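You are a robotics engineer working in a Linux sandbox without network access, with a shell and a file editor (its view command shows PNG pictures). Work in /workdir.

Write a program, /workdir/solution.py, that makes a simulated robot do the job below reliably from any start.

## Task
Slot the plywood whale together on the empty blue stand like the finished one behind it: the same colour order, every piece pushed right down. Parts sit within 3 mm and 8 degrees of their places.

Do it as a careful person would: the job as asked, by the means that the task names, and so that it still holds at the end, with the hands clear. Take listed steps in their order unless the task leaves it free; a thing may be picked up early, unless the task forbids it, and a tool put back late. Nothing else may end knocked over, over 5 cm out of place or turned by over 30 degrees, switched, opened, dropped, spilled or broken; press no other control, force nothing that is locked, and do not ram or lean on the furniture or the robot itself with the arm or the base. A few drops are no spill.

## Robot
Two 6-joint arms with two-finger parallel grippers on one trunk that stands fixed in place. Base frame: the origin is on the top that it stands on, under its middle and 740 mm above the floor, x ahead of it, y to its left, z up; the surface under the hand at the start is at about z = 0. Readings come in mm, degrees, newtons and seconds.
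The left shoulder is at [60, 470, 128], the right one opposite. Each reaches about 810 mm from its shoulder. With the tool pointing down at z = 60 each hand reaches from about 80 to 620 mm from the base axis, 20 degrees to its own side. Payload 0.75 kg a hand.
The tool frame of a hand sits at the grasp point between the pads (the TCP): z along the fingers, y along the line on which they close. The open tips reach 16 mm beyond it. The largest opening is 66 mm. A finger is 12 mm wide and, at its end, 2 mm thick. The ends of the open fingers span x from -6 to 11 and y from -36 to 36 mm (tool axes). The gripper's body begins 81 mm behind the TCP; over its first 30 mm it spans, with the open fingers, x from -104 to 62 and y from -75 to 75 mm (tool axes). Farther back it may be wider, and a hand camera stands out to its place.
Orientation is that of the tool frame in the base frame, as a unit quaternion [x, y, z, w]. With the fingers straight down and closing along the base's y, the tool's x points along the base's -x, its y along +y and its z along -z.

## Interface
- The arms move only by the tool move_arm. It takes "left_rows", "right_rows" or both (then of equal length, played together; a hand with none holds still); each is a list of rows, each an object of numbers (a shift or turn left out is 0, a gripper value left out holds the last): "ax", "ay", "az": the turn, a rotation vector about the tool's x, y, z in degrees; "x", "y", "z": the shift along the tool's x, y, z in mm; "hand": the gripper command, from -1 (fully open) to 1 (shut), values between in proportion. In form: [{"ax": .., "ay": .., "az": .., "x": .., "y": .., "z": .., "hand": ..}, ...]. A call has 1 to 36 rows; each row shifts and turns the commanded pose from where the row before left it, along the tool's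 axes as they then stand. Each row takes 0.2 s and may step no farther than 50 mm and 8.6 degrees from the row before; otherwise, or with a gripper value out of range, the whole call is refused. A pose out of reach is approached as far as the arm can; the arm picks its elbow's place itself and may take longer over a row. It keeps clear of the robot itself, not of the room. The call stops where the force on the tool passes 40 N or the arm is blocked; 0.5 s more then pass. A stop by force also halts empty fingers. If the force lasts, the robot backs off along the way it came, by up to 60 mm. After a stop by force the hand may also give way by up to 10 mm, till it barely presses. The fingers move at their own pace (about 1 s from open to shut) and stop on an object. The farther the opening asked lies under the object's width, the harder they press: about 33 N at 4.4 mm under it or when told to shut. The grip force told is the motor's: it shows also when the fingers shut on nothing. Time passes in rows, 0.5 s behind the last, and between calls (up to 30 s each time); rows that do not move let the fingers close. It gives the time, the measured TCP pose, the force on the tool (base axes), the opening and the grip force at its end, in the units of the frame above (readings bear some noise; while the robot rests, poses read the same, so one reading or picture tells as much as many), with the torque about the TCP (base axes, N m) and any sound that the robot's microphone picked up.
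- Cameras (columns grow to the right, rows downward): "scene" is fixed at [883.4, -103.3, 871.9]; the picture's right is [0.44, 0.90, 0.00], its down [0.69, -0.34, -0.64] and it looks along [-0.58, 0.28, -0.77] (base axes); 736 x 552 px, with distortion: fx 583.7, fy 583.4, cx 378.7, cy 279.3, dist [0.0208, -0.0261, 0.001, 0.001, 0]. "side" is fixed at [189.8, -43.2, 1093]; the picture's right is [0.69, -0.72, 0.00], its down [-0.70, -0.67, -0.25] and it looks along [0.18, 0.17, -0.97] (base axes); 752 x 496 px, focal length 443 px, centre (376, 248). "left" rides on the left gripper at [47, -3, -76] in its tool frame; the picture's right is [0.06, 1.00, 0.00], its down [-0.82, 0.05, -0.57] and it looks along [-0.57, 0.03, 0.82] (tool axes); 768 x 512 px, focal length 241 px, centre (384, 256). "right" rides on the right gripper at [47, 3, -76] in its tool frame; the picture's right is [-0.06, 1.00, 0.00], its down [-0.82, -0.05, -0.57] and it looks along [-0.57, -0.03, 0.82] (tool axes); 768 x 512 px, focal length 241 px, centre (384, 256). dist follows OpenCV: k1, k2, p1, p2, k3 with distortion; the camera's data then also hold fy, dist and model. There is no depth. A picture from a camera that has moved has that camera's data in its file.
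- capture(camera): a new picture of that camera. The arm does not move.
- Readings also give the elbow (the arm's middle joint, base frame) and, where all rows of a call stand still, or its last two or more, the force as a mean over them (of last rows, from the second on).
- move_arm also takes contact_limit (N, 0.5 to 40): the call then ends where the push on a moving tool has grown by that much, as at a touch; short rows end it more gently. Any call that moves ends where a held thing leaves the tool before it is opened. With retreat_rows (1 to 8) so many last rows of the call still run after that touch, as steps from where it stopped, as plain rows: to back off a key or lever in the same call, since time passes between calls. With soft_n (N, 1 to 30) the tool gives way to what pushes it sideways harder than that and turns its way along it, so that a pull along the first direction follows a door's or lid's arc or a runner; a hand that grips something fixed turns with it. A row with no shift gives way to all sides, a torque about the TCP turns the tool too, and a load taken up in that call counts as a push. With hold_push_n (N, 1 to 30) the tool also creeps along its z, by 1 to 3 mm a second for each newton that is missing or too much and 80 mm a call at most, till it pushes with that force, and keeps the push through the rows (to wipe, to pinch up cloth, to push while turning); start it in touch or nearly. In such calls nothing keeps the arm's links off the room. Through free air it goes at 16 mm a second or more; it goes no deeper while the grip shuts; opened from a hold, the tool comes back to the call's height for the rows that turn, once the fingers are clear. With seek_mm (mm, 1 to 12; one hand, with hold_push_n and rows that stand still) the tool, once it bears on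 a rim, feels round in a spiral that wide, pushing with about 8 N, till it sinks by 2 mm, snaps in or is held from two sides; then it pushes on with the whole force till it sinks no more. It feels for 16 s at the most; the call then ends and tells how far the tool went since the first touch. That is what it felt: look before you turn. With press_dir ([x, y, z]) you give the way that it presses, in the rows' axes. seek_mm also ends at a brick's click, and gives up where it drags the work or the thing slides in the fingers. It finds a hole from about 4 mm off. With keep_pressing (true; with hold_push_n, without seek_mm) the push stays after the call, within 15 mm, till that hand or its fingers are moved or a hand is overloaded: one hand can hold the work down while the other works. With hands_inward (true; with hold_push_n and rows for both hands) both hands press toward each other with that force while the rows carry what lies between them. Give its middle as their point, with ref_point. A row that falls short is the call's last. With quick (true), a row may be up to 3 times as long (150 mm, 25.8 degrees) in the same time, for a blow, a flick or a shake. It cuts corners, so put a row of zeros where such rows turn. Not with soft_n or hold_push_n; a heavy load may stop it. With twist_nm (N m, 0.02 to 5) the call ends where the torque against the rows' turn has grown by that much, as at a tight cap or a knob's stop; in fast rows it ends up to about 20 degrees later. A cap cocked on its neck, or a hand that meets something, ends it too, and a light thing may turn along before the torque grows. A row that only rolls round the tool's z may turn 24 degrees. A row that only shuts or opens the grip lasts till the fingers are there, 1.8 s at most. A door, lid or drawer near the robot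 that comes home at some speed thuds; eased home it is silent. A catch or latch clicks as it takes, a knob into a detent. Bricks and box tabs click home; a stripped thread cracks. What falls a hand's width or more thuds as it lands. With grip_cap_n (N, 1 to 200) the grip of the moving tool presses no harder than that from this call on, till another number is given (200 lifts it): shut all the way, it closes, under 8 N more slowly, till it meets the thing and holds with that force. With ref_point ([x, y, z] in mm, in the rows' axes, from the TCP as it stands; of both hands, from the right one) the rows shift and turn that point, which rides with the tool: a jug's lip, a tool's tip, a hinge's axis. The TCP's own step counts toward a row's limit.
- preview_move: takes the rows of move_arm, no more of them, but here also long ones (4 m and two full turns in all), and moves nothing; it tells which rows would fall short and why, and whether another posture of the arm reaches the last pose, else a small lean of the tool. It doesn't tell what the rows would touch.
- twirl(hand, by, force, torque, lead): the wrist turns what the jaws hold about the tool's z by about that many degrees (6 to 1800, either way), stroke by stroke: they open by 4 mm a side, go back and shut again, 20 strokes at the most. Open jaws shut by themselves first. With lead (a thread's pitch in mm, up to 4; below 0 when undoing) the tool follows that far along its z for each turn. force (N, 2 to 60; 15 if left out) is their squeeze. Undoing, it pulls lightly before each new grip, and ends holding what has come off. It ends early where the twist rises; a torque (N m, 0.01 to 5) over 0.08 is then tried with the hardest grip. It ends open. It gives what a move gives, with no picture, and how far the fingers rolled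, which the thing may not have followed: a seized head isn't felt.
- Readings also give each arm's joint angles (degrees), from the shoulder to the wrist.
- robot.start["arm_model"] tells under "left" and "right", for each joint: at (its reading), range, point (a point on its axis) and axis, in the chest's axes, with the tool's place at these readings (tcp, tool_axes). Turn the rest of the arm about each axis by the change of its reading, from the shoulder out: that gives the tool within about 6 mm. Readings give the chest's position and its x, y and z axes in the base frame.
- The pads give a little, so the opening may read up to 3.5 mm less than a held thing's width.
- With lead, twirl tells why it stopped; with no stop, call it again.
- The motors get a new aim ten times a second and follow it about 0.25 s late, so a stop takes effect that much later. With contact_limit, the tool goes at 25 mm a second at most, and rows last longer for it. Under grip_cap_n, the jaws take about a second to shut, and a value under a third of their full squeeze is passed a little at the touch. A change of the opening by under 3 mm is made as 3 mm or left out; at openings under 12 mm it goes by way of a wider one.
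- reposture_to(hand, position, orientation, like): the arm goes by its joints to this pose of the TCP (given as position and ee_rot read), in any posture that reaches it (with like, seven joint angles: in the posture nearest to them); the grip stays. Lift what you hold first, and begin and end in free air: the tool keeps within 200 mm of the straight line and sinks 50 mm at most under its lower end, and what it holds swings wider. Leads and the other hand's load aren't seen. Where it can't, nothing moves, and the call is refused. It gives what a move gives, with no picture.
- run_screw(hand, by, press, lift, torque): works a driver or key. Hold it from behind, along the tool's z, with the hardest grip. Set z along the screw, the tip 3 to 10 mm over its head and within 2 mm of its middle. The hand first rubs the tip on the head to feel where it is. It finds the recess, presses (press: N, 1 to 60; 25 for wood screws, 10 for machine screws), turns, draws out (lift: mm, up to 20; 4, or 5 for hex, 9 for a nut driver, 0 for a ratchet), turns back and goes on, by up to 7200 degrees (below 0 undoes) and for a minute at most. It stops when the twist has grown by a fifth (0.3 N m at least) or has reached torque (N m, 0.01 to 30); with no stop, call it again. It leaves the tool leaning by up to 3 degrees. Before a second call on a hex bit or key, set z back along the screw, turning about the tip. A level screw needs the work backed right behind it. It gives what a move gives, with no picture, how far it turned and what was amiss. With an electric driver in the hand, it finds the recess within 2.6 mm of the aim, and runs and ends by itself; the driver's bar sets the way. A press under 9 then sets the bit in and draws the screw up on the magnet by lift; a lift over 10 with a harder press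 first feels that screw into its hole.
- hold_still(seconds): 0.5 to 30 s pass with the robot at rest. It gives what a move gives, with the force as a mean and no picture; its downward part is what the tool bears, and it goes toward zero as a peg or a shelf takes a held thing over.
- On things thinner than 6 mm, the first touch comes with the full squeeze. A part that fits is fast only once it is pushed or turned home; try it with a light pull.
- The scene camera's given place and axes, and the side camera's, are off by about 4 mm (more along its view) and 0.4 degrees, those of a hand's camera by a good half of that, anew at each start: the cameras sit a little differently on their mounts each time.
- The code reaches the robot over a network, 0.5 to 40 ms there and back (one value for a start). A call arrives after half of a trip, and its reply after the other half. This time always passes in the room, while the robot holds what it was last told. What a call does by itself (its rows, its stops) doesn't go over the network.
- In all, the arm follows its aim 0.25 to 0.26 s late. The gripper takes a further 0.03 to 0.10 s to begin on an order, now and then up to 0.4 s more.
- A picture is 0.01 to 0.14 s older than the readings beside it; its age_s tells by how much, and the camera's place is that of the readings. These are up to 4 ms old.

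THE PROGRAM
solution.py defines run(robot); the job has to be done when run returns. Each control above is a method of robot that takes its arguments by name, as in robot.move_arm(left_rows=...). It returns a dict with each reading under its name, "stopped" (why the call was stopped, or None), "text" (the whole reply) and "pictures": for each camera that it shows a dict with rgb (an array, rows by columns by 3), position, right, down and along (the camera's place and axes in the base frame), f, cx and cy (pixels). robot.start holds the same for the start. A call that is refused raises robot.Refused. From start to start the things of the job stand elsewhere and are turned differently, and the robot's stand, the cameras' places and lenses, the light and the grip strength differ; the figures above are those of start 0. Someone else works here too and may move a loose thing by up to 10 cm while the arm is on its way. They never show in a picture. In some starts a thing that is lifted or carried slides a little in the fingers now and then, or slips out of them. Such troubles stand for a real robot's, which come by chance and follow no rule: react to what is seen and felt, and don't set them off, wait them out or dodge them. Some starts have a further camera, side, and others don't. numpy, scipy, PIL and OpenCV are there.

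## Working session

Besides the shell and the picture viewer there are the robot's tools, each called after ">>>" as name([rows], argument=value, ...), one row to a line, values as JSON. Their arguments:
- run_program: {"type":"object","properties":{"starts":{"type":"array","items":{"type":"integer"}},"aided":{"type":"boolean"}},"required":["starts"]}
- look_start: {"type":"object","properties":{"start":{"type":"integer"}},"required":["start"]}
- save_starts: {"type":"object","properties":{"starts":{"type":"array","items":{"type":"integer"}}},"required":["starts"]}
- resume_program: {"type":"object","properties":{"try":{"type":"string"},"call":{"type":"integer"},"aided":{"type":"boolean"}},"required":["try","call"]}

Start 0 reads:
clock: 0.0
left_position: [321.2, 267.7, 287.8]
left_ee_rot: [0.001, 1.0, 0.005, -0.005]
left_ft_force: [-0.4, 0.8, 0.2]
left_ft_torque: [0.0, 0.01, 0.02]
left_finger_gap: 65.9
left_grasp_force: 0.1
left_joint angles: [37.8, -3.9, 0.0, 83.1, 0.0, 101.6, 37.6]
left_elbow: [91.1, 445.9, 430.9]
right_position: [351.2, -36.2, 214.6]
right_ee_rot: [-0.002, 1.0, -0.006, -0.004]
right_ft_force: [-1.1, -2.3, -2.1]
right_ft_torque: [0.02, -0.08, -0.02]
right_finger_gap: 65.9
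right_grasp_force: 0.0
right_joint angles: [56.1, 41.1, 0.0, 29.6, 0.0, 110.2, 55.9]
right_elbow: [195.1, -269.1, 315.0]
chest position: [-0.1, -0.1, 128.0]
chest axes: [[1.0, 0.0004, 0.0], [-0.0004, 1.0, 0.0], [0.0, 0.0, 1.0]]
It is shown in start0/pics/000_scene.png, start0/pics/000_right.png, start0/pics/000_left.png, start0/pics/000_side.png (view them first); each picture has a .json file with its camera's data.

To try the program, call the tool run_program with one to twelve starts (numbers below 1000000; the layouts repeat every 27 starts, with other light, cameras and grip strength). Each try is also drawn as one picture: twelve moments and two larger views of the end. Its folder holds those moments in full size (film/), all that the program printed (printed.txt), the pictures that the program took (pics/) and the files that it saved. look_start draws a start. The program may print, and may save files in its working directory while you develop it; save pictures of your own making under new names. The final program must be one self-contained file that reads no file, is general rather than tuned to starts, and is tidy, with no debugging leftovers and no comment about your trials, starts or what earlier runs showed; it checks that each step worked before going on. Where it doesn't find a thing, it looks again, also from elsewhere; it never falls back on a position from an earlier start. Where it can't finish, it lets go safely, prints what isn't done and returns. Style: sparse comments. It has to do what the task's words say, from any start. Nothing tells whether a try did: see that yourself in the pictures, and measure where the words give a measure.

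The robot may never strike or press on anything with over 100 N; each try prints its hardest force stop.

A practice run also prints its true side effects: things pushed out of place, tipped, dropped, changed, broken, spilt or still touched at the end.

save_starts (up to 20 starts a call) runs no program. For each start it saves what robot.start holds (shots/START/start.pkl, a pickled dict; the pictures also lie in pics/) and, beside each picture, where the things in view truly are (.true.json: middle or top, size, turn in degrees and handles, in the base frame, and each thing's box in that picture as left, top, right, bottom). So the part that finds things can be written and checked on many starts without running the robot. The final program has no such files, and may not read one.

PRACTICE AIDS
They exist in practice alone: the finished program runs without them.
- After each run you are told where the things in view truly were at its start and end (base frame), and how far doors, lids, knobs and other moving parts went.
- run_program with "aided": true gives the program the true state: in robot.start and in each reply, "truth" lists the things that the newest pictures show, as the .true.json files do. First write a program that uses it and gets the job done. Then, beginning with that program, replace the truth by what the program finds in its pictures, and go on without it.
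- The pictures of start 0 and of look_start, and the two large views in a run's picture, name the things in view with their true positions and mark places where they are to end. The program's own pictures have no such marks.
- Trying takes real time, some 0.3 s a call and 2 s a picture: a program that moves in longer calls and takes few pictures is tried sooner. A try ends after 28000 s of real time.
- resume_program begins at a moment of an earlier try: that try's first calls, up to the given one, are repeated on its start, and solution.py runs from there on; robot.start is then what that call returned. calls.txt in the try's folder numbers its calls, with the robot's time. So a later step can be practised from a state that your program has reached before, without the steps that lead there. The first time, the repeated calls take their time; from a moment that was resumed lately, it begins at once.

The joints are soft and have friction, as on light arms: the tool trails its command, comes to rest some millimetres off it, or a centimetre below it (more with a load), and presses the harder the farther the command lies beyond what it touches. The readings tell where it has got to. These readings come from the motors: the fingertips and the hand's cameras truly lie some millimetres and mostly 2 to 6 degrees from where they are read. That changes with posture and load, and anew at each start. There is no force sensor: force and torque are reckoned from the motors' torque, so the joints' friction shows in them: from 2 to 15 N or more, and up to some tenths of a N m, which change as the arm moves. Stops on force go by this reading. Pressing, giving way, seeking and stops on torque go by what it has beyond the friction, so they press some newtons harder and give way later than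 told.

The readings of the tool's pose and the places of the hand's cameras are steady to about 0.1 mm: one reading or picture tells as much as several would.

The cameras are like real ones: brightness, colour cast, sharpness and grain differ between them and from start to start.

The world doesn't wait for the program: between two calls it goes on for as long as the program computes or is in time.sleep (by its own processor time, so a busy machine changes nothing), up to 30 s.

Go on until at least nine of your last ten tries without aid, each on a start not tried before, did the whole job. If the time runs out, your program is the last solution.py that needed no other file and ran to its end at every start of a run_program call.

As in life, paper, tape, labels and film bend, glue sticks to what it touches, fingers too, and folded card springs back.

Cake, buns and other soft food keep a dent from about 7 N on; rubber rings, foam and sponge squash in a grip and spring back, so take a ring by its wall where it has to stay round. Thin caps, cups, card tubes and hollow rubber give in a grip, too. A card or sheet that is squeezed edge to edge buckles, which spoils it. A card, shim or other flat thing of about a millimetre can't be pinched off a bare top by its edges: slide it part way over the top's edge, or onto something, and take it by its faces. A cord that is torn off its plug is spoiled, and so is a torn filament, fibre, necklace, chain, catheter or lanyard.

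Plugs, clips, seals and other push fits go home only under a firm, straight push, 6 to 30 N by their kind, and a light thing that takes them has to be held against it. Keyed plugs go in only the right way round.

```bash
cd /workdir; ls -laR . | head -50; cat start0/pics/*.json; nproc; free -g; python3 -c "import cv2, scipy, numpy; print(cv2.__version__, scipy.__version__, numpy.__version__)"
```

```text
.:
total 16
drwxr-xr-x  4 agent agent 4096 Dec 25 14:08 .
drwxr-xr-x 22 root  root  4096 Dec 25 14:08 ..
drwxr-xr-x  2 agent agent 4096 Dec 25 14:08 pics
drwxr-xr-x  3 agent agent 4096 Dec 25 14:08 start0

./pics:
total 8
drwxr-xr-x 2 agent agent 4096 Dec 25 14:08 .
drwxr-xr-x 4 agent agent 4096 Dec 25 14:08 ..

./start0:
total 12
drwxr-xr-x 3 agent agent 4096 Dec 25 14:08 .
drwxr-xr-x 4 agent agent 4096 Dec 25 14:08 ..
drwxr-xr-x 2 agent agent 4096 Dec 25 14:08 pics

./start0/pics:
total 2124
drwxr-xr-x 2 agent agent   4096 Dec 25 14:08 .
drwxr-xr-x 3 agent agent   4096 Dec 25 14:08 ..
-rw-r--r-- 1 agent agent    192 Jan  1  1970 000_left.json
-rw-r--r-- 1 agent agent 541884 Jan  1  1970 000_left.png
-rw-r--r-- 1 agent agent    197 Jan  1  1970 000_right.json
-rw-r--r-- 1 agent agent 466425 Jan  1  1970 000_right.png
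-rw-r--r-- 1 agent agent    268 Jan  1  1970 000_scene.json
-rw-r--r-- 1 agent agent 539735 Jan  1  1970 000_scene.png
-rw-r--r-- 1 agent agent    195 Jan  1  1970 000_side.json
-rw-r--r-- 1 agent agent 597283 Jan  1  1970 000_side.png
{"position": [275.6, 263.9, 363.1], "right": [-0.0577, 0.9982, 0.0116], "down": [0.8231, 0.041, 0.5665], "along": [0.565, 0.0422, -0.824], "f": 240.7, "cx": 384.0, "cy": 256.0, "age_s": 0.109}{"position": [304.5, -33.4, 290.5], "right": [0.0572, 0.9983, -0.0115], "down": [0.8209, -0.0406, 0.5697], "along": [0.5683, -0.0421, -0.8218], "f": 240.7, "cx": 384.0, "cy": 256.0, "age_s": 0.127}{"position": [883.4, -103.3, 871.9], "right": [0.4375, 0.8992, 0.0], "down": [0.691, -0.3362, -0.6399], "along": [-0.5755, 0.28, -0.7684], "f": 583.7, "cx": 378.7, "cy": 279.3, "fy": 583.4, "dist": [0.0208, -0.0261, 0.001, 0.001, 0], "model": "radial", "age_s": 0.101}{"position": [189.8, -43.2, 1093.0], "right": [0.6928, -0.7212, 0.0], "down": [-0.6985, -0.671, -0.2489], "along": [0.1795, 0.1724, -0.9685], "f": 443.3, "cx": 376.0, "cy": 248.0, "age_s": 0.127}2
               total        used        free      shared  buff/cache   available
Mem:               3           0           3           0           0           3
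Swap:              0           0           0
4.12.0 1.16.1 2.3.5
```

View /workdir/start0/pics/000_scene.png

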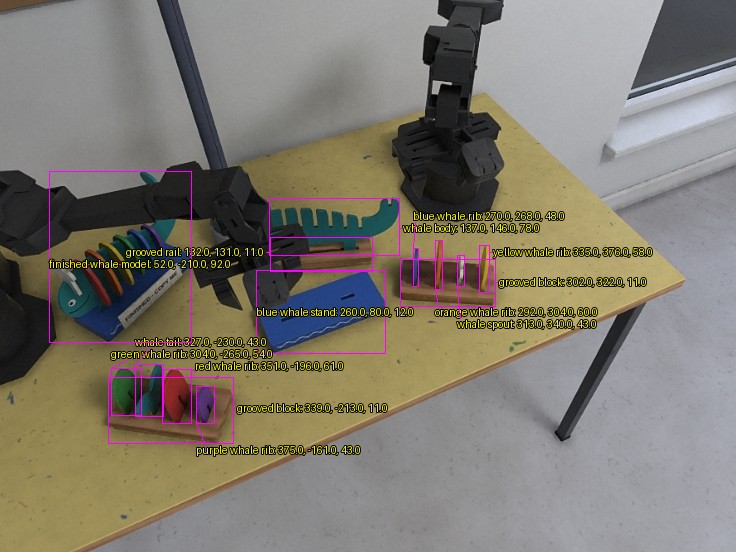

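View /workdir/start0/pics/000_right.png

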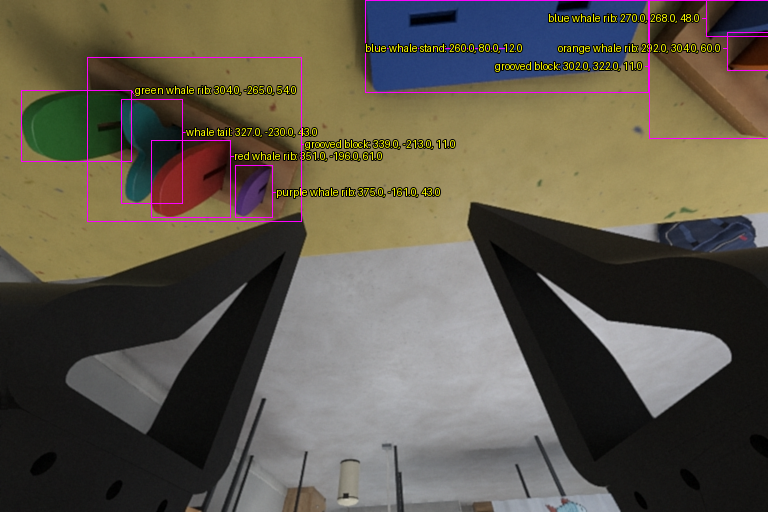

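View /workdir/start0/pics/000_left.png

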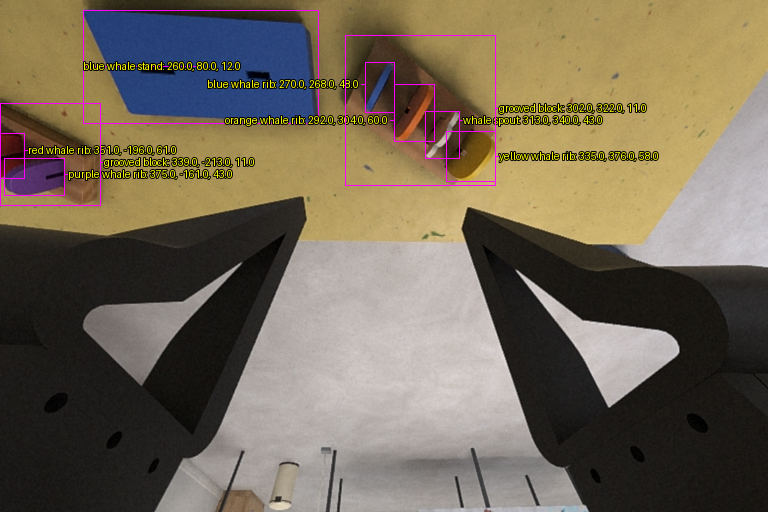

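View /workdir/start0/pics/000_side.png

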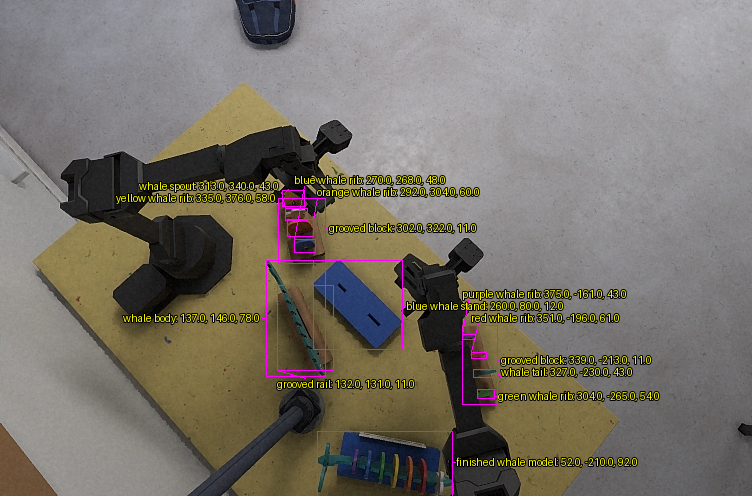

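>>> save_starts(starts=[0,1,2,3,4,5,6,7,8,9,10,11,12,13,14,15,16,17,18,19])

```text
shots/0: start.pkl, pics/000_scene.true.json, pics/000_right.true.json, pics/000_left.true.json, pics/000_side.true.json
shots/1: start.pkl, pics/000_scene.true.json, pics/000_right.true.json, pics/000_left.true.json, pics/000_side.true.json
shots/2: start.pkl, pics/000_scene.true.json, pics/000_right.true.json, pics/000_left.true.json, pics/000_side.true.json
shots/3: start.pkl, pics/000_scene.true.json, pics/000_right.true.json, pics/000_left.true.json, pics/000_side.true.json
shots/4: start.pkl, pics/000_scene.true.json, pics/000_right.true.json, pics/000_left.true.json, pics/000_side.true.json
shots/5: start.pkl, pics/000_scene.true.json, pics/000_right.true.json, pics/000_left.true.json, pics/000_side.true.json
shots/6: start.pkl, pics/000_scene.true.json, pics/000_right.true.json, pics/000_left.true.json, pics/000_side.true.json
shots/7: start.pkl, pics/000_scene.true.json, pics/000_right.true.json, pics/000_left.true.json, pics/000_side.true.json
shots/8: start.pkl, pics/000_scene.true.json, pics/000_right.true.json, pics/000_left.true.json, pics/000_side.true.json
shots/9: start.pkl, pics/000_scene.true.json, pics/000_right.true.json, pics/000_left.true.json, pics/000_side.true.json
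shots/10: start.pkl, pics/000_scene.true.json, pics/000_right.true.json, pics/000_left.true.json, pics/000_side.true.json
shots/11: start.pkl, pics/000_scene.true.json, pics/000_right.true.json, pics/000_left.true.json, pics/000_side.true.json
shots/12: start.pkl, pics/000_scene.true.json, pics/000_right.true.json, pics/000_left.true.json, pics/000_side.true.json
shots/13: start.pkl, pics/000_scene.true.json, pics/000_right.true.json, pics/000_left.true.json, pics/000_side.true.json
shots/14: start.pkl, pics/000_scene.true.json, pics/000_right.true.json, pics/000_left.true.json, pics/000_side.true.json
shots/15: start.pkl, pics/000_scene.true.json, pics/000_right.true.json, pics/000_left.true.json, pics/000_side.true.json
shots/16: start.pkl, pics/000_scene.true.json, pics/000_right.true.json, pics/000_left.true.json, pics/000_side.true.json
shots/17: start.pkl, pics/000_scene.true.json, pics/000_right.true.json, pics/000_left.true.json, pics/000_side.true.json
shots/18: start.pkl, pics/000_scene.true.json, pics/000_right.true.json, pics/000_left.true.json, pics/000_side.true.json
shots/19: start.pkl, pics/000_scene.true.json, pics/000_right.true.json, pics/000_left.true.json, pics/000_side.true.json
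```

>>> look_start(start=1)

```text
clock: 0.0
left_position: [280.9, 64.7, 271.8]
left_ee_rot: [0.002, 1.0, 0.007, -0.004]
left_ft_force: [0.4, -1.0, -0.1]
left_ft_torque: [0.04, -0.01, -0.06]
left_finger_gap: 66.1
left_grasp_force: 0.1
left_joint angles: [61.4, 25.1, 0.0, 46.1, 0.1, 109.8, 61.1]
left_elbow: [147.1, 311.0, 375.1]
right_position: [354.8, -219.6, 217.2]
right_ee_rot: [-0.003, 1.0, -0.005, -0.005]
right_ft_force: [-0.2, -0.1, 0.8]
right_ft_torque: [0.04, 0.0, 0.0]
right_finger_gap: 66.1
right_grasp_force: 0.0
right_joint angles: [40.3, 5.8, 0.0, 84.8, 0.0, 90.2, 40.0]
right_elbow: [129.1, -412.0, 419.9]
chest position: [-0.1, 0.2, 127.9]
chest axes: [[1.0, 0.0004, 0.0], [-0.0004, 1.0, 0.0], [0.0, 0.0, 1.0]]
pictures: runs/002_start1/pics/000_scene.png, runs/002_start1/pics/000_right.png, runs/002_start1/pics/000_left.png, runs/002_start1/pics/000_side.png
```

```bash
cd /workdir; cat shots/0/pics/000_scene.true.json; echo; python3 -c "
import pickle
d=pickle.load(open('shots/0/start.pkl','rb'))
for k,v in d.items():
    if k=='pictures':
        for c,p in v.items(): print(c,{a:(b.shape if a=='rgb' else b) for a,b in p.items()})
    else: print(k,':',v)
"
```

```text
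{"time_s": 0.0, "things": [{"name": "blue whale stand", "centre": [260.0, 80.0, 12.0], "size": [220.0, 90.0, 24.0], "yaw": 89.0, "tilt": 0, "foot_top_z": [0.0, 24.0], "box": [256, 270, 385, 353]}, {"name": "whale body", "centre": [137.0, 146.0, 78.0], "size": [278.0, 6.0, 139.0], "yaw": 71.0, "tilt": 0, "foot_top_z": [8.0, 147.0], "box": [269, 198, 399, 255]}, {"name": "red whale rib", "centre": [351.0, -196.0, 61.0], "size": [6.0, 58.0, 106.0], "yaw": 56.0, "tilt": 0, "foot_top_z": [8.0, 114.0], "box": [162, 369, 191, 423]}, {"name": "orange whale rib", "centre": [292.0, 304.0, 60.0], "size": [6.0, 58.0, 104.0], "yaw": 59.0, "tilt": 0, "foot_top_z": [8.0, 113.0], "box": [435, 240, 442, 289]}, {"name": "yellow whale rib", "centre": [335.0, 376.0, 58.0], "size": [6.0, 56.0, 99.0], "yaw": 59.0, "tilt": 0, "foot_top_z": [8.0, 107.0], "box": [479, 245, 489, 292]}, {"name": "green whale rib", "centre": [304.0, -265.0, 54.0], "size": [6.0, 53.0, 91.0], "yaw": 56.0, "tilt": 0, "foot_top_z": [8.0, 99.0], "box": [111, 368, 141, 415]}, {"name": "blue whale rib", "centre": [270.0, 268.0, 48.0], "size": [6.0, 49.0, 81.0], "yaw": 59.0, "tilt": 0, "foot_top_z": [8.0, 89.0], "box": [413, 248, 418, 286]}, {"name": "purple whale rib", "centre": [375.0, -161.0, 43.0], "size": [6.0, 44.0, 70.0], "yaw": 56.0, "tilt": 0, "foot_top_z": [8.0, 78.0], "box": [196, 386, 214, 423]}, {"name": "whale tail", "centre": [327.0, -230.0, 43.0], "size": [6.0, 87.0, 71.0], "yaw": 56.0, "tilt": 0, "foot_top_z": [8.0, 79.0], "box": [135, 364, 163, 416]}, {"name": "whale spout", "centre": [313.0, 340.0, 43.0], "size": [6.0, 54.0, 71.0], "yaw": 59.0, "tilt": 0, "foot_top_z": [8.0, 79.0], "box": [457, 255, 464, 286]}, {"name": "grooved block", "centre": [339.0, -213.0, 11.0], "size": [176.0, 84.0, 22.0], "yaw":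 56.0, "tilt": 0, "foot_top_z": [0.0, 22.0], "box": [108, 377, 233, 443]}, {"name": "grooved block", "centre": [302.0, 322.0, 11.0], "size": [176.0, 84.0, 22.0], "yaw": 59.0, "tilt": 0, "foot_top_z": [0.0, 22.0], "box": [400, 259, 495, 306]}, {"name": "grooved rail", "centre": [132.0, 131.0, 11.0], "size": [200.0, 56.0, 22.0], "yaw": 71.0, "tilt": 0, "foot_top_z": [0.0, 22.0], "box": [270, 237, 372, 271]}, {"name": "finished whale model", "centre": [52.0, -210.0, 92.0], "size": [278.0, 93.0, 183.0], "yaw": 124.0, "tilt": 0, "foot_top_z": [0.0, 183.0], "box": [49, 171, 191, 342]}]}
stopped : None
text : clock: 0.0
left_position: [321.2, 267.7, 287.8]
left_ee_rot: [0.001, 1.0, 0.005, -0.005]
left_ft_force: [-0.4, 0.8, 0.2]
left_ft_torque: [0.0, 0.01, 0.02]
left_finger_gap: 65.9
left_grasp_force: 0.1
left_joint angles: [37.8, -3.9, 0.0, 83.1, 0.0, 101.6, 37.6]
left_elbow: [91.1, 445.9, 430.9]
right_position: [351.2, -36.2, 214.6]
right_ee_rot: [-0.002, 1.0, -0.006, -0.004]
right_ft_force: [-1.1, -2.3, -2.1]
right_ft_torque: [0.02, -0.08, -0.02]
right_finger_gap: 65.9
right_grasp_force: 0.0
right_joint angles: [56.1, 41.1, 0.0, 29.6, 0.0, 110.2, 55.9]
right_elbow: [195.1, -269.1, 315.0]
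chest position: [-0.1, -0.1, 128.0]
chest axes: [[1.0, 0.0004, 0.0], [-0.0004, 1.0, 0.0], [0.0, 0.0, 1.0]]
clock : 0.0
left_position : [321.2, 267.7, 287.8]
left_ee_rot : [0.001, 1.0, 0.005, -0.005]
left_ft_force : [-0.4, 0.8, 0.2]
left_ft_torque : [0.0, 0.01, 0.02]
left_finger_gap : 65.9
left_grasp_force : 0.1
left_joint angles : [37.8, -3.9, 0.0, 83.1, 0.0, 101.6, 37.6]
left_elbow : [91.1, 445.9, 430.9]
right_position : [351.2, -36.2, 214.6]
right_ee_rot : [-0.002, 1.0, -0.006, -0.004]
right_ft_force : [-1.1, -2.3, -2.1]
right_ft_torque : [0.02, -0.08, -0.02]
right_finger_gap : 65.9
right_grasp_force : 0.0
right_joint angles : [56.1, 41.1, 0.0, 29.6, 0.0, 110.2, 55.9]
right_elbow : [195.1, -269.1, 315.0]
chest position : [-0.1, -0.1, 128.0]
chest axes : [[1.0, 0.0004, 0.0], [-0.0004, 1.0, 0.0], [0.0, 0.0, 1.0]]
scene {'position': array([ 883.4, -103.3,  871.9]), 'right': array([0.4375, 0.8992, 0.    ]), 'down': array([ 0.691 , -0.3362, -0.6399]), 'along': array([-0.5755,  0.28  , -0.7684]), 'f': 583.7, 'cx': 378.7, 'cy': 279.3, 'fy': 583.4, 'dist': array([ 0.0208, -0.0261,  0.001 ,  0.001 ,  0.    ]), 'model': 'radial', 'age_s': 0.101, 'rgb': (552, 736, 3)}
right {'position': array([304.5, -33.4, 290.5]), 'right': array([ 0.0572,  0.9983, -0.0115]), 'down': array([ 0.8209, -0.0406,  0.5697]), 'along': array([ 0.5683, -0.0421, -0.8218]), 'f': 240.7, 'cx': 384.0, 'cy': 256.0, 'age_s': 0.127, 'rgb': (512, 768, 3)}
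left {'position': array([275.6, 263.9, 363.1]), 'right': array([-0.0577,  0.9982,  0.0116]), 'down': array([0.8231, 0.041 , 0.5665]), 'along': array([ 0.565 ,  0.0422, -0.824 ]), 'f': 240.7, 'cx': 384.0, 'cy': 256.0, 'age_s': 0.109, 'rgb': (512, 768, 3)}
side {'position': array([ 189.8,  -43.2, 1093. ]), 'right': array([ 0.6928, -0.7212,  0.    ]), 'down': array([-0.6985, -0.671 , -0.2489]), 'along': array([ 0.1795,  0.1724, -0.9685]), 'f': 443.3, 'cx': 376.0, 'cy': 248.0, 'age_s': 0.127, 'rgb': (496, 752, 3)}
arm_model : {'left': {'at': [37.78, -3.9, 0.0, 83.13, -0.03, 101.64, 37.65], 'range': [[-175.0, 175.0], [-104.0, 70.0], [0.0, 0.0], [2.0, 178.0], [-175.0, 175.0], [-105.0, 126.0], [-175.0, 175.0]], 'point': [[60.0, 470.0, -48.0], [60.0, 470.0, 0.0], [60.0, 470.0, 0.0], [90.8, 446.1, 303.4], [246.1, 325.8, 340.8], [323.8, 265.6, 359.5], [322.5, 266.6, 254.7]], 'axis': [[0.0, 0.0, -1.0], [0.6126, 0.7904, 0.0], [0.0, 0.0, 0.0], [0.6126, 0.7904, 0.0], [-0.7765, 0.6018, -0.1869], [0.6125, 0.7905, 0.0005], [0.0116, -0.0096, 0.9999]], 'slides': [False, False, False, False, False, False, False], 'tcp': [321.5, 267.5, 159.8], 'tool_axes': [[-0.9999, 0.0013, 0.0108], [0.0014, 1.0, 0.0096], [-0.0108, 0.0096, -0.9999]]}, 'right': {'at': [56.13, 41.1, 0.0, 29.56, -0.03, 110.18, 55.9], 'range': [[-175.0, 175.0], [-104.0, 70.0], [0.0, 0.0], [2.0, 178.0], [-175.0, 175.0], [-105.0, 126.0], [-175.0, 175.0]], 'point': [[60.0, -470.0, -48.0], [60.0, -470.0, 0.0], [60.0, -470.0, 0.0], [194.9, -269.0, 187.0], [300.1, -112.3, 253.2], [352.7, -34.0, 286.3], [351.9, -35.3, 181.6]], 'axis': [[0.0, 0.0, 1.0], [-0.8303, 0.5574, 0.0], [0.0, 0.0, 0.0], [-0.8303, 0.5574, 0.0], [0.5259, 0.7834, 0.3312], [-0.8302, 0.5575, -0.0004], [-0.0078, -0.0124, -0.9999]], 'slides': [False, False, False, False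, False, False, False], 'tcp': [351.2, -36.5, 86.6], 'tool_axes': [[-1.0, -0.003, 0.007], [-0.0031, 0.9999, -0.0123], [-0.007, -0.0124, -0.9999]]}}
```

View /workdir/runs/002_start1/pics/000_scene.png

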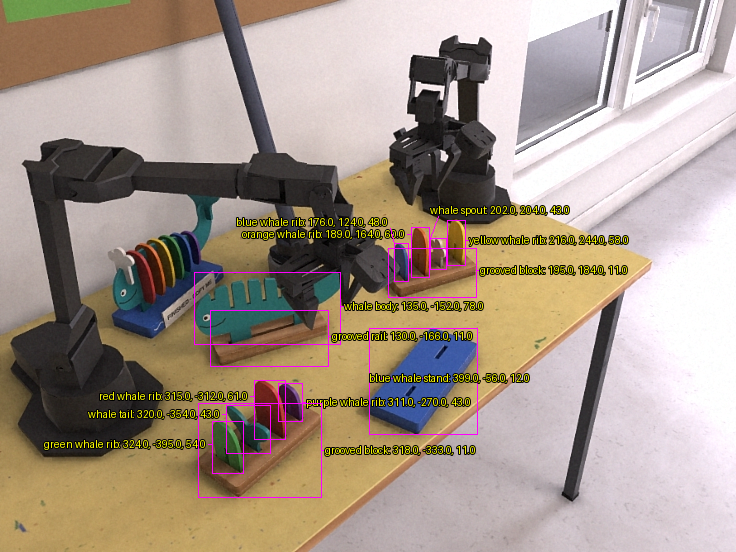

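>>> save_starts(starts=[20,21,22,23,24,25,26,27,28,29,30,31,32,33,34,35,36,37,38,39])

```text
shots/20: start.pkl, pics/000_scene.true.json, pics/000_right.true.json, pics/000_left.true.json, pics/000_side.true.json
shots/21: start.pkl, pics/000_scene.true.json, pics/000_right.true.json, pics/000_left.true.json, pics/000_side.true.json
shots/22: start.pkl, pics/000_scene.true.json, pics/000_right.true.json, pics/000_left.true.json, pics/000_side.true.json
shots/23: start.pkl, pics/000_scene.true.json, pics/000_right.true.json, pics/000_left.true.json, pics/000_side.true.json
shots/24: start.pkl, pics/000_scene.true.json, pics/000_right.true.json, pics/000_left.true.json, pics/000_side.true.json
shots/25: start.pkl, pics/000_scene.true.json, pics/000_right.true.json, pics/000_left.true.json, pics/000_side.true.json
shots/26: start.pkl, pics/000_scene.true.json, pics/000_right.true.json, pics/000_left.true.json, pics/000_side.true.json
shots/27: start.pkl, pics/000_scene.true.json, pics/000_right.true.json, pics/000_left.true.json, pics/000_side.true.json
shots/28: start.pkl, pics/000_scene.true.json, pics/000_right.true.json, pics/000_left.true.json, pics/000_side.true.json
shots/29: start.pkl, pics/000_scene.true.json, pics/000_right.true.json, pics/000_left.true.json, pics/000_side.true.json
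shots/30: start.pkl, pics/000_scene.true.json, pics/000_right.true.json, pics/000_left.true.json, pics/000_side.true.json
shots/31: start.pkl, pics/000_scene.true.json, pics/000_right.true.json, pics/000_left.true.json, pics/000_side.true.json
shots/32: start.pkl, pics/000_scene.true.json, pics/000_right.true.json, pics/000_left.true.json, pics/000_side.true.json
shots/33: start.pkl, pics/000_scene.true.json, pics/000_right.true.json, pics/000_left.true.json, pics/000_side.true.json
shots/34: start.pkl, pics/000_scene.true.json, pics/000_right.true.json, pics/000_left.true.json, pics/000_side.true.json
shots/35: start.pkl, pics/000_scene.true.json, pics/000_right.true.json, pics/000_left.true.json, pics/000_side.true.json
shots/36: start.pkl, pics/000_scene.true.json, pics/000_right.true.json, pics/000_left.true.json, pics/000_side.true.json
shots/37: start.pkl, pics/000_scene.true.json, pics/000_right.true.json, pics/000_left.true.json, pics/000_side.true.json
shots/38: start.pkl, pics/000_scene.true.json, pics/000_right.true.json, pics/000_left.true.json, pics/000_side.true.json
shots/39: start.pkl, pics/000_scene.true.json, pics/000_right.true.json, pics/000_left.true.json, pics/000_side.true.json
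```

```bash
cd /workdir; mkdir -p dev; cat > dev/tab.py <<'E'
import json,glob,pickle,numpy as np
def truth(s):
    T={}
    for f in sorted(glob.glob(f'shots/{s}/pics/*.true.json')):
        for t in json.load(open(f))['things']:
            k=t['name']
            if k=='grooved block': k+=str(t['centre'])
            T[k]=t
    return T
if __name__=='__main__':
  for s in range(40):
    T=truth(s); d=pickle.load(open(f'shots/{s}/start.pkl','rb'))
    print('---',s, list(d['pictures']), 'scene',d['pictures']['scene']['position'],d['pictures']['scene']['rgb'].shape,d['pictures']['scene']['f'],'L',d['left_position'],'R',d['right_position'],'sh',d['arm_model']['left']['point'][1],d['chest position'])
    if s<28:
      print('; '.join(f"{k.replace('whale ','').split('[')[0]} {int(t['centre'][0])},{int(t['centre'][1])}@{int(t['yaw'])}" for k,t in T.items()))
E
python3 dev/tab.py
```

```text
--- 0 ['scene', 'right', 'left', 'side'] scene [ 883.4 -103.3  871.9] (552, 736, 3) 583.7 L [321.2, 267.7, 287.8] R [351.2, -36.2, 214.6] sh [60.0, 470.0, 0.0] [-0.1, -0.1, 128.0]
blue stand 260,80@89; body 137,146@71; red rib 351,-196@56; orange rib 292,304@59; yellow rib 335,376@59; green rib 304,-265@56; blue rib 270,268@59; purple rib 375,-161@56; tail 327,-230@56; spout 313,340@59; grooved block 339,-213@56; grooved block 302,322@59; grooved rail 132,131@71; finished model 52,-210@124
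--- 1 ['scene', 'right', 'left', 'side'] scene [ 988.  -772.5  854.5] (552, 736, 3) 750.2 L [280.9, 64.7, 271.8] R [354.8, -219.6, 217.2] sh [60.0, 470.0, 0.0] [-0.1, 0.2, 127.9]
blue stand 399,-56@-76; body 135,-152@71; red rib 315,-312@96; orange rib 189,164@71; yellow rib 216,244@71; green rib 324,-395@96; blue rib 176,124@71; purple rib 311,-270@96; tail 320,-354@96; spout 202,204@71; grooved block 318,-333@96; grooved block 195,184@71; grooved rail 130,-166@71
--- 2 ['scene', 'right', 'left', 'side'] scene [-899.1   39.7 1451.6] (552, 736, 3) 750.2 L [337.8, 99.8, 215.2] R [361.7, -207.0, 215.9] sh [60.0, 470.0, 0.0] [0.0, 0.2, 127.9]
blue stand 153,9@-92; body 300,-23@-80; red rib 165,247@-59; orange rib 206,-283@-76; yellow rib 226,-365@-76; green rib 121,319@-59; blue rib 196,-242@-76; purple rib 186,211@-59; tail 143,283@-59; spout 216,-324@-76; grooved rail 297,-7@-80; grooved block 211,-304@-76; finished model 391,308@-48; grooved block 154,265@-59
--- 3 ['scene', 'right', 'left', 'side'] scene [ 879.  -414.7  768.4] (552, 736, 3) 583.2 L [331.1, 121.1, 215.5] R [310.0, -168.7, 251.5] sh [60.0, 470.0, 0.0] [-0.0, -0.1, 127.9]
blue stand 297,-10@74; body 137,20@106; red rib 131,-244@115; orange rib 379,226@90; yellow rib 379,310@90; green rib 167,-320@115; blue rib 379,184@90; purple rib 113,-206@115; tail 149,-282@115; spout 379,268@90; grooved block 379,247@90; grooved rail 141,5@106; grooved block 140,-263@115; finished model -89,-228@121
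--- 4 ['scene', 'right', 'left', 'side'] scene [ 246.8 1354.3 1264. ] (552, 736, 3) 750.2 L [332.1, 118.8, 216.1] R [373.2, -185.9, 217.3] sh [60.0, 470.0, 0.0] [0.1, 0.1, 127.8]
blue stand 197,-16@91; body 96,20@91; red rib 115,-235@78; orange rib 192,233@84; yellow rib 201,317@84; green rib 97,-317@78; blue rib 188,192@84; purple rib 124,-194@78; tail 106,-276@78; spout 197,275@84; grooved block 195,254@84; grooved rail 97,4@91; grooved block 111,-256@78
--- 5 ['scene', 'right', 'left', 'side'] scene [ 767.1  799.5 1185.7] (552, 736, 3) 750.2 L [285.8, 208.6, 296.9] R [288.8, -20.2, 261.7] sh [60.0, 470.0, 0.0] [0.1, -0.0, 127.9]
blue stand 348,77@72; body 180,147@73; red rib 355,-146@94; orange rib 240,387@56; yellow rib 286,457@56; green rib 361,-230@94; blue rib 216,353@56; purple rib 352,-104@94; tail 358,-188@94; spout 263,422@56; grooved block 356,-167@94; grooved rail 176,132@73; grooved block 251,405@56
--- 6 ['scene', 'right', 'left', 'side'] scene [766.4 461.8 811.6] (552, 736, 3) 654.2 L [290.5, 403.6, 264.4] R [395.4, -469.4, 203.4] sh [60.0, 470.0, 0.0] [-0.0, 0.1, 128.1]
blue stand 219,80@-94; body 93,173@92; red rib 106,-151@71; orange rib 228,387@54; yellow rib 277,456@54; green rib 78,-230@71; blue rib 203,353@54; purple rib 120,-111@71; tail 92,-191@71; spout 252,421@54; grooved block 240,404@54; grooved rail 94,157@92
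--- 7 ['scene', 'right', 'left', 'side'] scene [ 470.8 -953.4  883.5] (552, 736, 3) 750.2 L [345.0, 71.2, 214.2] R [400.4, -276.3, 215.9] sh [60.0, 470.0, 0.0] [-0.1, 0.0, 128.0]
blue stand 226,-68@81; body 106,-86@85; red rib 285,-288@123; orange rib 70,222@61; yellow rib 111,296@61; green rib 330,-359@123; blue rib 50,185@61; purple rib 262,-253@123; tail 307,-323@123; spout 90,259@61; grooved block 296,-306@123; grooved rail 105,-101@85; grooved block 80,241@61
--- 8 ['scene', 'right', 'left', 'side'] scene [1150.2  701.6  788. ] (552, 736, 3) 750.2 L [333.7, 251.1, 217.7] R [352.2, -27.9, 215.5] sh [60.0, 470.0, 0.0] [-0.0, -0.1, 128.1]
blue stand 220,101@85; body 97,141@96; red rib 173,-239@68; orange rib 263,329@90; yellow rib 264,413@90; green rib 142,-317@68; blue rib 263,287@90; purple rib 188,-200@68; tail 157,-278@68; spout 263,371@90; grooved block 263,350@90; grooved rail 99,126@96; grooved block 165,-259@68
--- 9 ['scene', 'right', 'left', 'side'] scene [1247.5 -633.9  862.5] (552, 736, 3) 750.2 L [287.9, 11.2, 215.4] R [267.0, -322.3, 347.3] sh [60.0, 470.0, 0.0] [0.1, -0.2, 127.8]
blue stand 317,-128@-90; body 123,-78@112; red rib 209,-378@114; orange rib 319,85@55; yellow rib 367,154@55; green rib 244,-454@114; blue rib 295,51@55; purple rib 192,-339@114; tail 227,-416@114; spout 343,120@55; grooved block 331,102@55; grooved rail 129,-92@112; grooved block 218,-397@114; finished model -41,-218@107
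--- 10 ['scene', 'right', 'left', 'side'] scene [-483.1  190.9  855.7] (552, 736, 3) 615.7 L [360.0, 210.9, 217.5] R [274.6, -89.7, 270.1] sh [60.0, 470.0, 0.0] [-0.0, -0.1, 128.1]
blue stand 128,20@83; body 298,-25@-89; red rib 54,240@-87; orange rib 119,-233@-57; yellow rib 165,-303@-57; green rib 50,324@-87; blue rib 96,-198@-57; purple rib 56,198@-87; tail 52,282@-87; spout 142,-268@-57; finished model 365,300@-66; grooved rail 298,-9@-89; grooved block 130,-250@-57; grooved block 53,261@-87
--- 11 ['scene', 'right', 'left', 'side'] scene [ 743.5 -550.1  739.3] (552, 736, 3) 621.1 L [295.0, 194.8, 283.2] R [351.7, -32.4, 215.1] sh [60.0, 470.0, 0.0] [0.1, 0.1, 128.2]
blue stand 276,51@-71; body 95,165@76; red rib 149,-223@78; orange rib 330,343@127; yellow rib 279,410@127; green rib 131,-305@78; blue rib 355,309@127; purple rib 158,-182@78; tail 140,-264@78; spout 305,376@127; grooved block 317,359@127; grooved rail 91,150@76; grooved block 144,-244@78; finished model -2,-212@96
--- 12 ['scene', 'right', 'left', 'side'] scene [269.4 796.1 890.2] (552, 736, 3) 609.8 L [422.4, 429.9, 269.8] R [351.0, -41.5, 214.8] sh [60.0, 470.0, 0.0] [0.0, -0.3, 127.9]
blue stand 335,57@71; body 175,94@71; red rib 157,-158@89; orange rib 230,388@86; yellow rib 237,472@86; green rib 155,-242@89; blue rib 227,346@86; purple rib 158,-116@89; tail 156,-200@89; spout 234,430@86; grooved rail 170,80@71; grooved block 157,-179@89; grooved block 232,409@86
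--- 13 ['scene', 'right', 'left', 'side'] scene [ 292.8 -919.2  650.9] (552, 736, 3) 666.2 L [287.7, 12.6, 215.3] R [275.7, -222.0, 303.2] sh [60.0, 470.0, 0.0] [0.1, 0.1, 128.1]
blue stand 156,-40@-86; body 290,1@-71; red rib 80,190@-110; orange rib 51,-246@-94; yellow rib 45,-330@-94; green rib 109,269@-110; blue rib 54,-204@-94; purple rib 66,151@-110; tail 94,230@-110; spout 48,-288@-94; grooved rail 285,16@-71; grooved block 87,210@-110; grooved block 49,-267@-94; finished model 422,321@-48
--- 14 ['scene', 'right', 'left', 'side'] scene [ 891.9 -472.3  731.7] (552, 736, 3) 654.3 L [299.5, 292.4, 308.8] R [395.5, -470.7, 202.9] sh [60.0, 470.0, 0.0] [-0.1, -0.1, 127.9]
blue stand 262,76@-85; body 104,138@104; red rib 169,-234@95; orange rib 209,350@79; yellow rib 225,432@79; green rib 177,-318@95; blue rib 201,309@79; purple rib 165,-192@95; tail 173,-276@95; spout 217,391@79; grooved block 213,370@79; grooved block 171,-255@95; grooved rail 108,123@104
--- 15 ['scene', 'right', 'left', 'side'] scene [665.7 510.  884. ] (552, 736, 3) 750.2 L [395.5, 470.2, 203.1] R [394.9, -469.6, 203.1] sh [60.0, 470.0, 0.0] [0.0, 0.2, 127.8]
blue stand 277,-103@88; body 148,-96@96; red rib 360,-354@102; orange rib 271,112@80; yellow rib 285,195@80; green rib 378,-436@102; blue rib 264,70@80; purple rib 350,-313@102; tail 369,-395@102; spout 278,153@80; grooved block 364,-375@102; grooved block 274,132@80
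--- 16 ['scene', 'right', 'left', 'side'] scene [ 812.1 -460.5  736.5] (552, 736, 3) 616.1 L [375.6, 180.5, 216.4] R [334.4, -111.6, 247.4] sh [60.0, 470.0, 0.0] [-0.1, -0.1, 128.0]
blue stand 240,6@-112; body 95,132@95; red rib 113,-222@72; orange rib 294,307@77; yellow rib 312,389@77; green rib 88,-302@72; blue rib 285,266@77; purple rib 126,-181@72; tail 100,-262@72; spout 303,348@77; grooved block 299,327@77; grooved block 107,-242@72; grooved rail 97,116@95
--- 17 ['scene', 'right', 'left', 'side'] scene [ 243.5  864.8 1164.7] (552, 736, 3) 750.2 L [343.5, 77.1, 215.7] R [318.2, -151.6, 217.1] sh [60.0, 470.0, 0.0] [0.1, 0.0, 128.0]
blue stand 227,-23@107; body 97,71@89; red rib 289,-296@109; orange rib 221,254@96; yellow rib 212,338@96; green rib 316,-375@109; blue rib 225,212@96; purple rib 275,-256@109; tail 303,-336@109; spout 216,296@96; grooved block 296,-316@109; grooved block 218,275@96; grooved rail 97,56@89; finished model -77,-219@118
--- 18 ['scene', 'right', 'left', 'side'] scene [ 908.6 -182.7  843.2] (552, 736, 3) 544.4 L [396.1, 470.5, 261.2] R [378.6, -360.5, 267.3] sh [60.0, 470.0, 0.0] [0.2, 0.0, 128.1]
blue stand 285,-110@65; body 150,-97@91; red rib 245,-404@119; orange rib 216,147@77; yellow rib 235,228@77; green rib 285,-477@119; blue rib 206,106@77; purple rib 225,-367@119; tail 265,-440@119; spout 225,187@77; grooved block 255,-422@119; grooved rail 151,-112@91; grooved block 221,167@77
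--- 19 ['scene', 'right', 'left', 'side'] scene [-139.6 -785.  1204.3] (552, 736, 3) 750.2 L [312.0, 165.9, 262.6] R [330.3, -123.3, 215.5] sh [60.0, 470.0, 0.0] [-0.0, 0.0, 127.9]
blue stand 135,-2@-88; body 275,-73@-71; red rib 193,230@-113; orange rib 56,-216@-104; yellow rib 37,-297@-104; green rib 226,307@-113; blue rib 66,-175@-104; purple rib 177,191@-113; tail 210,268@-113; spout 47,-256@-104; grooved rail 270,-58@-71; grooved block 202,249@-113; finished model 429,337@-67; grooved block 51,-236@-104
--- 20 ['scene', 'right', 'left', 'side'] scene [1190.7 -530.6  909.3] (552, 736, 3) 750.2 L [346.8, 60.4, 215.2] R [283.3, -211.9, 305.0] sh [60.0, 470.0, 0.0] [0.1, 0.1, 128.0]
blue stand 291,-128@105; body 133,-170@91; red rib 367,-367@125; orange rib 297,183@115; yellow rib 262,259@115; green rib 415,-436@125; blue rib 315,145@115; purple rib 343,-333@125; tail 391,-401@125; spout 280,221@115; grooved block 288,202@115; grooved rail 133,-185@91; grooved block 379,-384@125; finished model -91,-218@119
--- 21 ['scene', 'right', 'left', 'side'] scene [ 947.1  535.2 1155.9] (552, 736, 3) 750.2 L [281.5, 214.7, 324.1] R [395.5, -469.6, 203.4] sh [60.0, 470.0, 0.0] [-0.2, 0.2, 127.8]
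blue stand 249,82@97; body 123,161@81; red rib 298,-190@54; orange rib 228,341@93; yellow rib 224,425@93; green rib 248,-258@54; blue rib 230,299@93; purple rib 323,-156@54; tail 273,-224@54; spout 226,383@93; grooved block 286,-207@54; grooved block 227,362@93; grooved rail 121,146@81; finished model 75,-219@86
--- 22 ['scene', 'right', 'left', 'side'] scene [1147.2 -542.9  958.4] (552, 736, 3) 750.2 L [366.1, 199.8, 217.1] R [319.0, -151.3, 216.9] sh [60.0, 470.0, 0.0] [0.0, -0.1, 128.0]
blue stand 316,47@80; body 149,104@120; red rib 218,-259@93; orange rib 335,254@82; yellow rib 347,337@82; green rib 223,-343@93; blue rib 329,212@82; purple rib 215,-217@93; tail 220,-301@93; spout 341,295@82; grooved block 338,275@82; grooved block 219,-280@93; grooved rail 157,91@120; finished model -79,-211@109
--- 23 ['scene', 'right', 'left', 'side'] scene [539.1 810.3 756.4] (552, 736, 3) 651.7 L [307.3, 284.3, 330.9] R [288.5, 9.3, 214.0] sh [60.0, 470.0, 0.0] [0.1, -0.1, 127.9]
blue stand 240,126@93; body 140,179@90; red rib 331,-163@72; orange rib 319,351@84; yellow rib 328,434@84; green rib 305,-243@72; blue rib 315,309@84; purple rib 344,-123@72; tail 318,-203@72; spout 324,393@84; grooved block 325,-183@72; grooved rail 140,164@90; grooved block 322,372@84
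--- 24 ['scene', 'right', 'left', 'side'] scene [1264.6 -845.  1215.6] (552, 736, 3) 750.2 L [333.9, 252.0, 276.9] R [351.2, -36.7, 214.7] sh [60.0, 470.0, 0.0] [-0.1, -0.1, 128.1]
blue stand 305,63@96; body 147,174@67; red rib 238,-183@64; orange rib 323,296@83; yellow rib 333,379@83; green rib 202,-259@64; blue rib 319,254@83; purple rib 256,-145@64; tail 220,-221@64; spout 328,338@83; grooved block 326,317@83; grooved block 229,-202@64; grooved rail 141,159@67; finished model -12,-217@96
--- 25 ['scene', 'right', 'left', 'side'] scene [ 683.4 -411.1  989.5] (552, 736, 3) 694.5 L [381.6, 387.6, 255.9] R [395.9, -471.2, 249.6] sh [60.0, 470.0, 0.0] [0.0, -0.1, 127.9]
blue stand 276,46@79; body 136,114@85; red rib 263,-190@91; orange rib 282,394@117; yellow rib 244,468@117; green rib 264,-274@91; blue rib 301,356@117; purple rib 263,-148@91; tail 264,-232@91; spout 263,431@117; grooved block 272,412@117; grooved block 264,-211@91
--- 26 ['scene', 'right', 'left', 'side'] scene [-700.   655.2  769.3] (552, 736, 3) 750.2 L [288.7, -10.1, 207.5] R [288.5, -415.3, 301.8] sh [60.0, 470.0, 0.0] [-0.1, 0.1, 128.0]
blue stand 127,-114@79; body 265,-147@-89; red rib 45,188@-99; orange rib 235,-382@-63; yellow rib 273,-457@-63; green rib 58,271@-99; blue rib 216,-344@-63; purple rib 38,147@-99; tail 52,230@-99; spout 254,-419@-63; grooved rail 265,-132@-89; finished model 434,62@-90; grooved block 244,-400@-63; grooved block 48,209@-99
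--- 27 ['scene', 'right', 'left', 'side'] scene [789.6 -96.2 943.9] (552, 736, 3) 585.1 L [386.5, 285.3, 255.2] R [341.1, -88.4, 214.8] sh [60.0, 470.0, 0.0] [0.3, 0.1, 128.1]
blue stand 260,80@89; body 137,146@71; red rib 351,-196@56; orange rib 292,304@59; yellow rib 335,376@59; green rib 304,-265@56; blue rib 270,268@59; purple rib 375,-161@56; tail 327,-230@56; spout 313,340@59; grooved block 339,-213@56; grooved block 302,322@59; finished model 52,-210@124; grooved rail 132,131@71
--- 28 ['scene', 'right', 'left', 'side'] scene [407.4 465.4 884. ] (552, 736, 3) 561.1 L [350.3, 36.2, 215.5] R [372.1, -280.0, 264.2] sh [60.0, 470.0, 0.0] [-0.0, 0.1, 128.0]
--- 29 ['scene', 'right', 'left', 'side'] scene [-345.7   23.6  931.3] (552, 736, 3) 562.7 L [327.1, 132.1, 248.0] R [367.9, -195.5, 216.2] sh [60.0, 470.0, 0.0] [-0.2, -0.0, 128.2]
--- 30 ['scene', 'right', 'left', 'side'] scene [1148.1 -257.8 1111.2] (552, 736, 3) 750.2 L [372.0, 187.8, 215.4] R [331.0, -121.3, 239.8] sh [60.0, 470.0, 0.0] [0.0, -0.1, 128.0]
--- 31 ['scene', 'right', 'left', 'side'] scene [ 858.7 -313.7  646.3] (552, 736, 3) 589.9 L [328.9, 127.4, 216.5] R [311.7, -164.6, 269.4] sh [60.0, 470.0, 0.0] [0.0, -0.1, 128.2]
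--- 32 ['scene', 'right', 'left', 'side'] scene [ 748.9 1239.9 1374.2] (552, 736, 3) 750.2 L [331.1, 255.4, 274.2] R [288.9, -11.7, 215.7] sh [60.0, 470.0, 0.0] [0.0, 0.1, 128.1]
--- 33 ['scene', 'right', 'left', 'side'] scene [ 420.7 -619.6  887.5] (552, 736, 3) 722.8 L [338.2, 402.3, 332.3] R [395.2, -469.7, 203.2] sh [60.0, 470.0, 0.0] [-0.2, -0.1, 128.2]
--- 34 ['scene', 'right', 'left', 'side'] scene [ 795.9 -590.6 1073.6] (552, 736, 3) 750.2 L [344.9, 72.6, 214.6] R [297.7, -190.7, 253.5] sh [60.0, 470.0, 0.0] [0.0, -0.1, 128.2]
--- 35 ['scene', 'right', 'left', 'side'] scene [-122.3 -519.3  804. ] (552, 736, 3) 498.3 L [315.1, 275.3, 274.9] R [345.5, -72.8, 216.0] sh [60.0, 470.0, 0.0] [-0.0, 0.1, 128.0]
--- 36 ['scene', 'right', 'left', 'side'] scene [ 663.   697.2 1096.3] (552, 736, 3) 750.2 L [288.5, -9.1, 219.7] R [311.5, -361.5, 345.8] sh [60.0, 470.0, 0.0] [-0.1, -0.1, 128.0]
--- 37 ['scene', 'right', 'left', 'side'] scene [-477.2  312.8  803.6] (552, 736, 3) 615.5 L [368.4, 196.2, 217.3] R [344.1, -78.6, 215.7] sh [60.0, 470.0, 0.0] [0.1, 0.0, 127.9]
--- 38 ['scene', 'right', 'left', 'side'] scene [ 1218.2 -1083.1  1019.8] (552, 736, 3) 750.2 L [363.2, 263.6, 217.4] R [349.3, -51.0, 215.3] sh [60.0, 470.0, 0.0] [-0.1, -0.1, 127.8]
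--- 39 ['scene', 'right', 'left', 'side'] scene [ 873.6 -374.   720. ] (552, 736, 3) 584.9 L [306.6, 284.7, 345.6] R [288.8, -9.7, 215.1] sh [60.0, 470.0, 0.0] [0.1, 0.0, 128.0]
```

```bash
cd /workdir; cat > dev/sheet.py <<'E'
import pickle,sys,numpy as np,cv2
cam=sys.argv[1]; ss=list(map(int,sys.argv[3:]))
ims=[]
for s in ss:
    d=pickle.load(open(f'shots/{s}/start.pkl','rb'))
    im=cv2.resize(d['pictures'][cam]['rgb'][:,:,::-1].copy(),(640,480)); cv2.putText(im,str(s),(5,25),0,0.8,(0,0,255),2); ims.append(im)
while len(ims)%3: ims.append(ims[0]*0)
cv2.imwrite(sys.argv[2],np.vstack([np.hstack(ims[i:i+3]) for i in range(0,len(ims),3)]))
E
python3 dev/sheet.py scene dev/a.png 2 3 4 5 6 7 8 9 10; python3 dev/sheet.py scene dev/b.png 11 12 13 14 15 16 17 18 19;  python3 dev/sheet.py side dev/c.png 2 3 4 5 6 7 8 9 10
```

```text
(no output)
```

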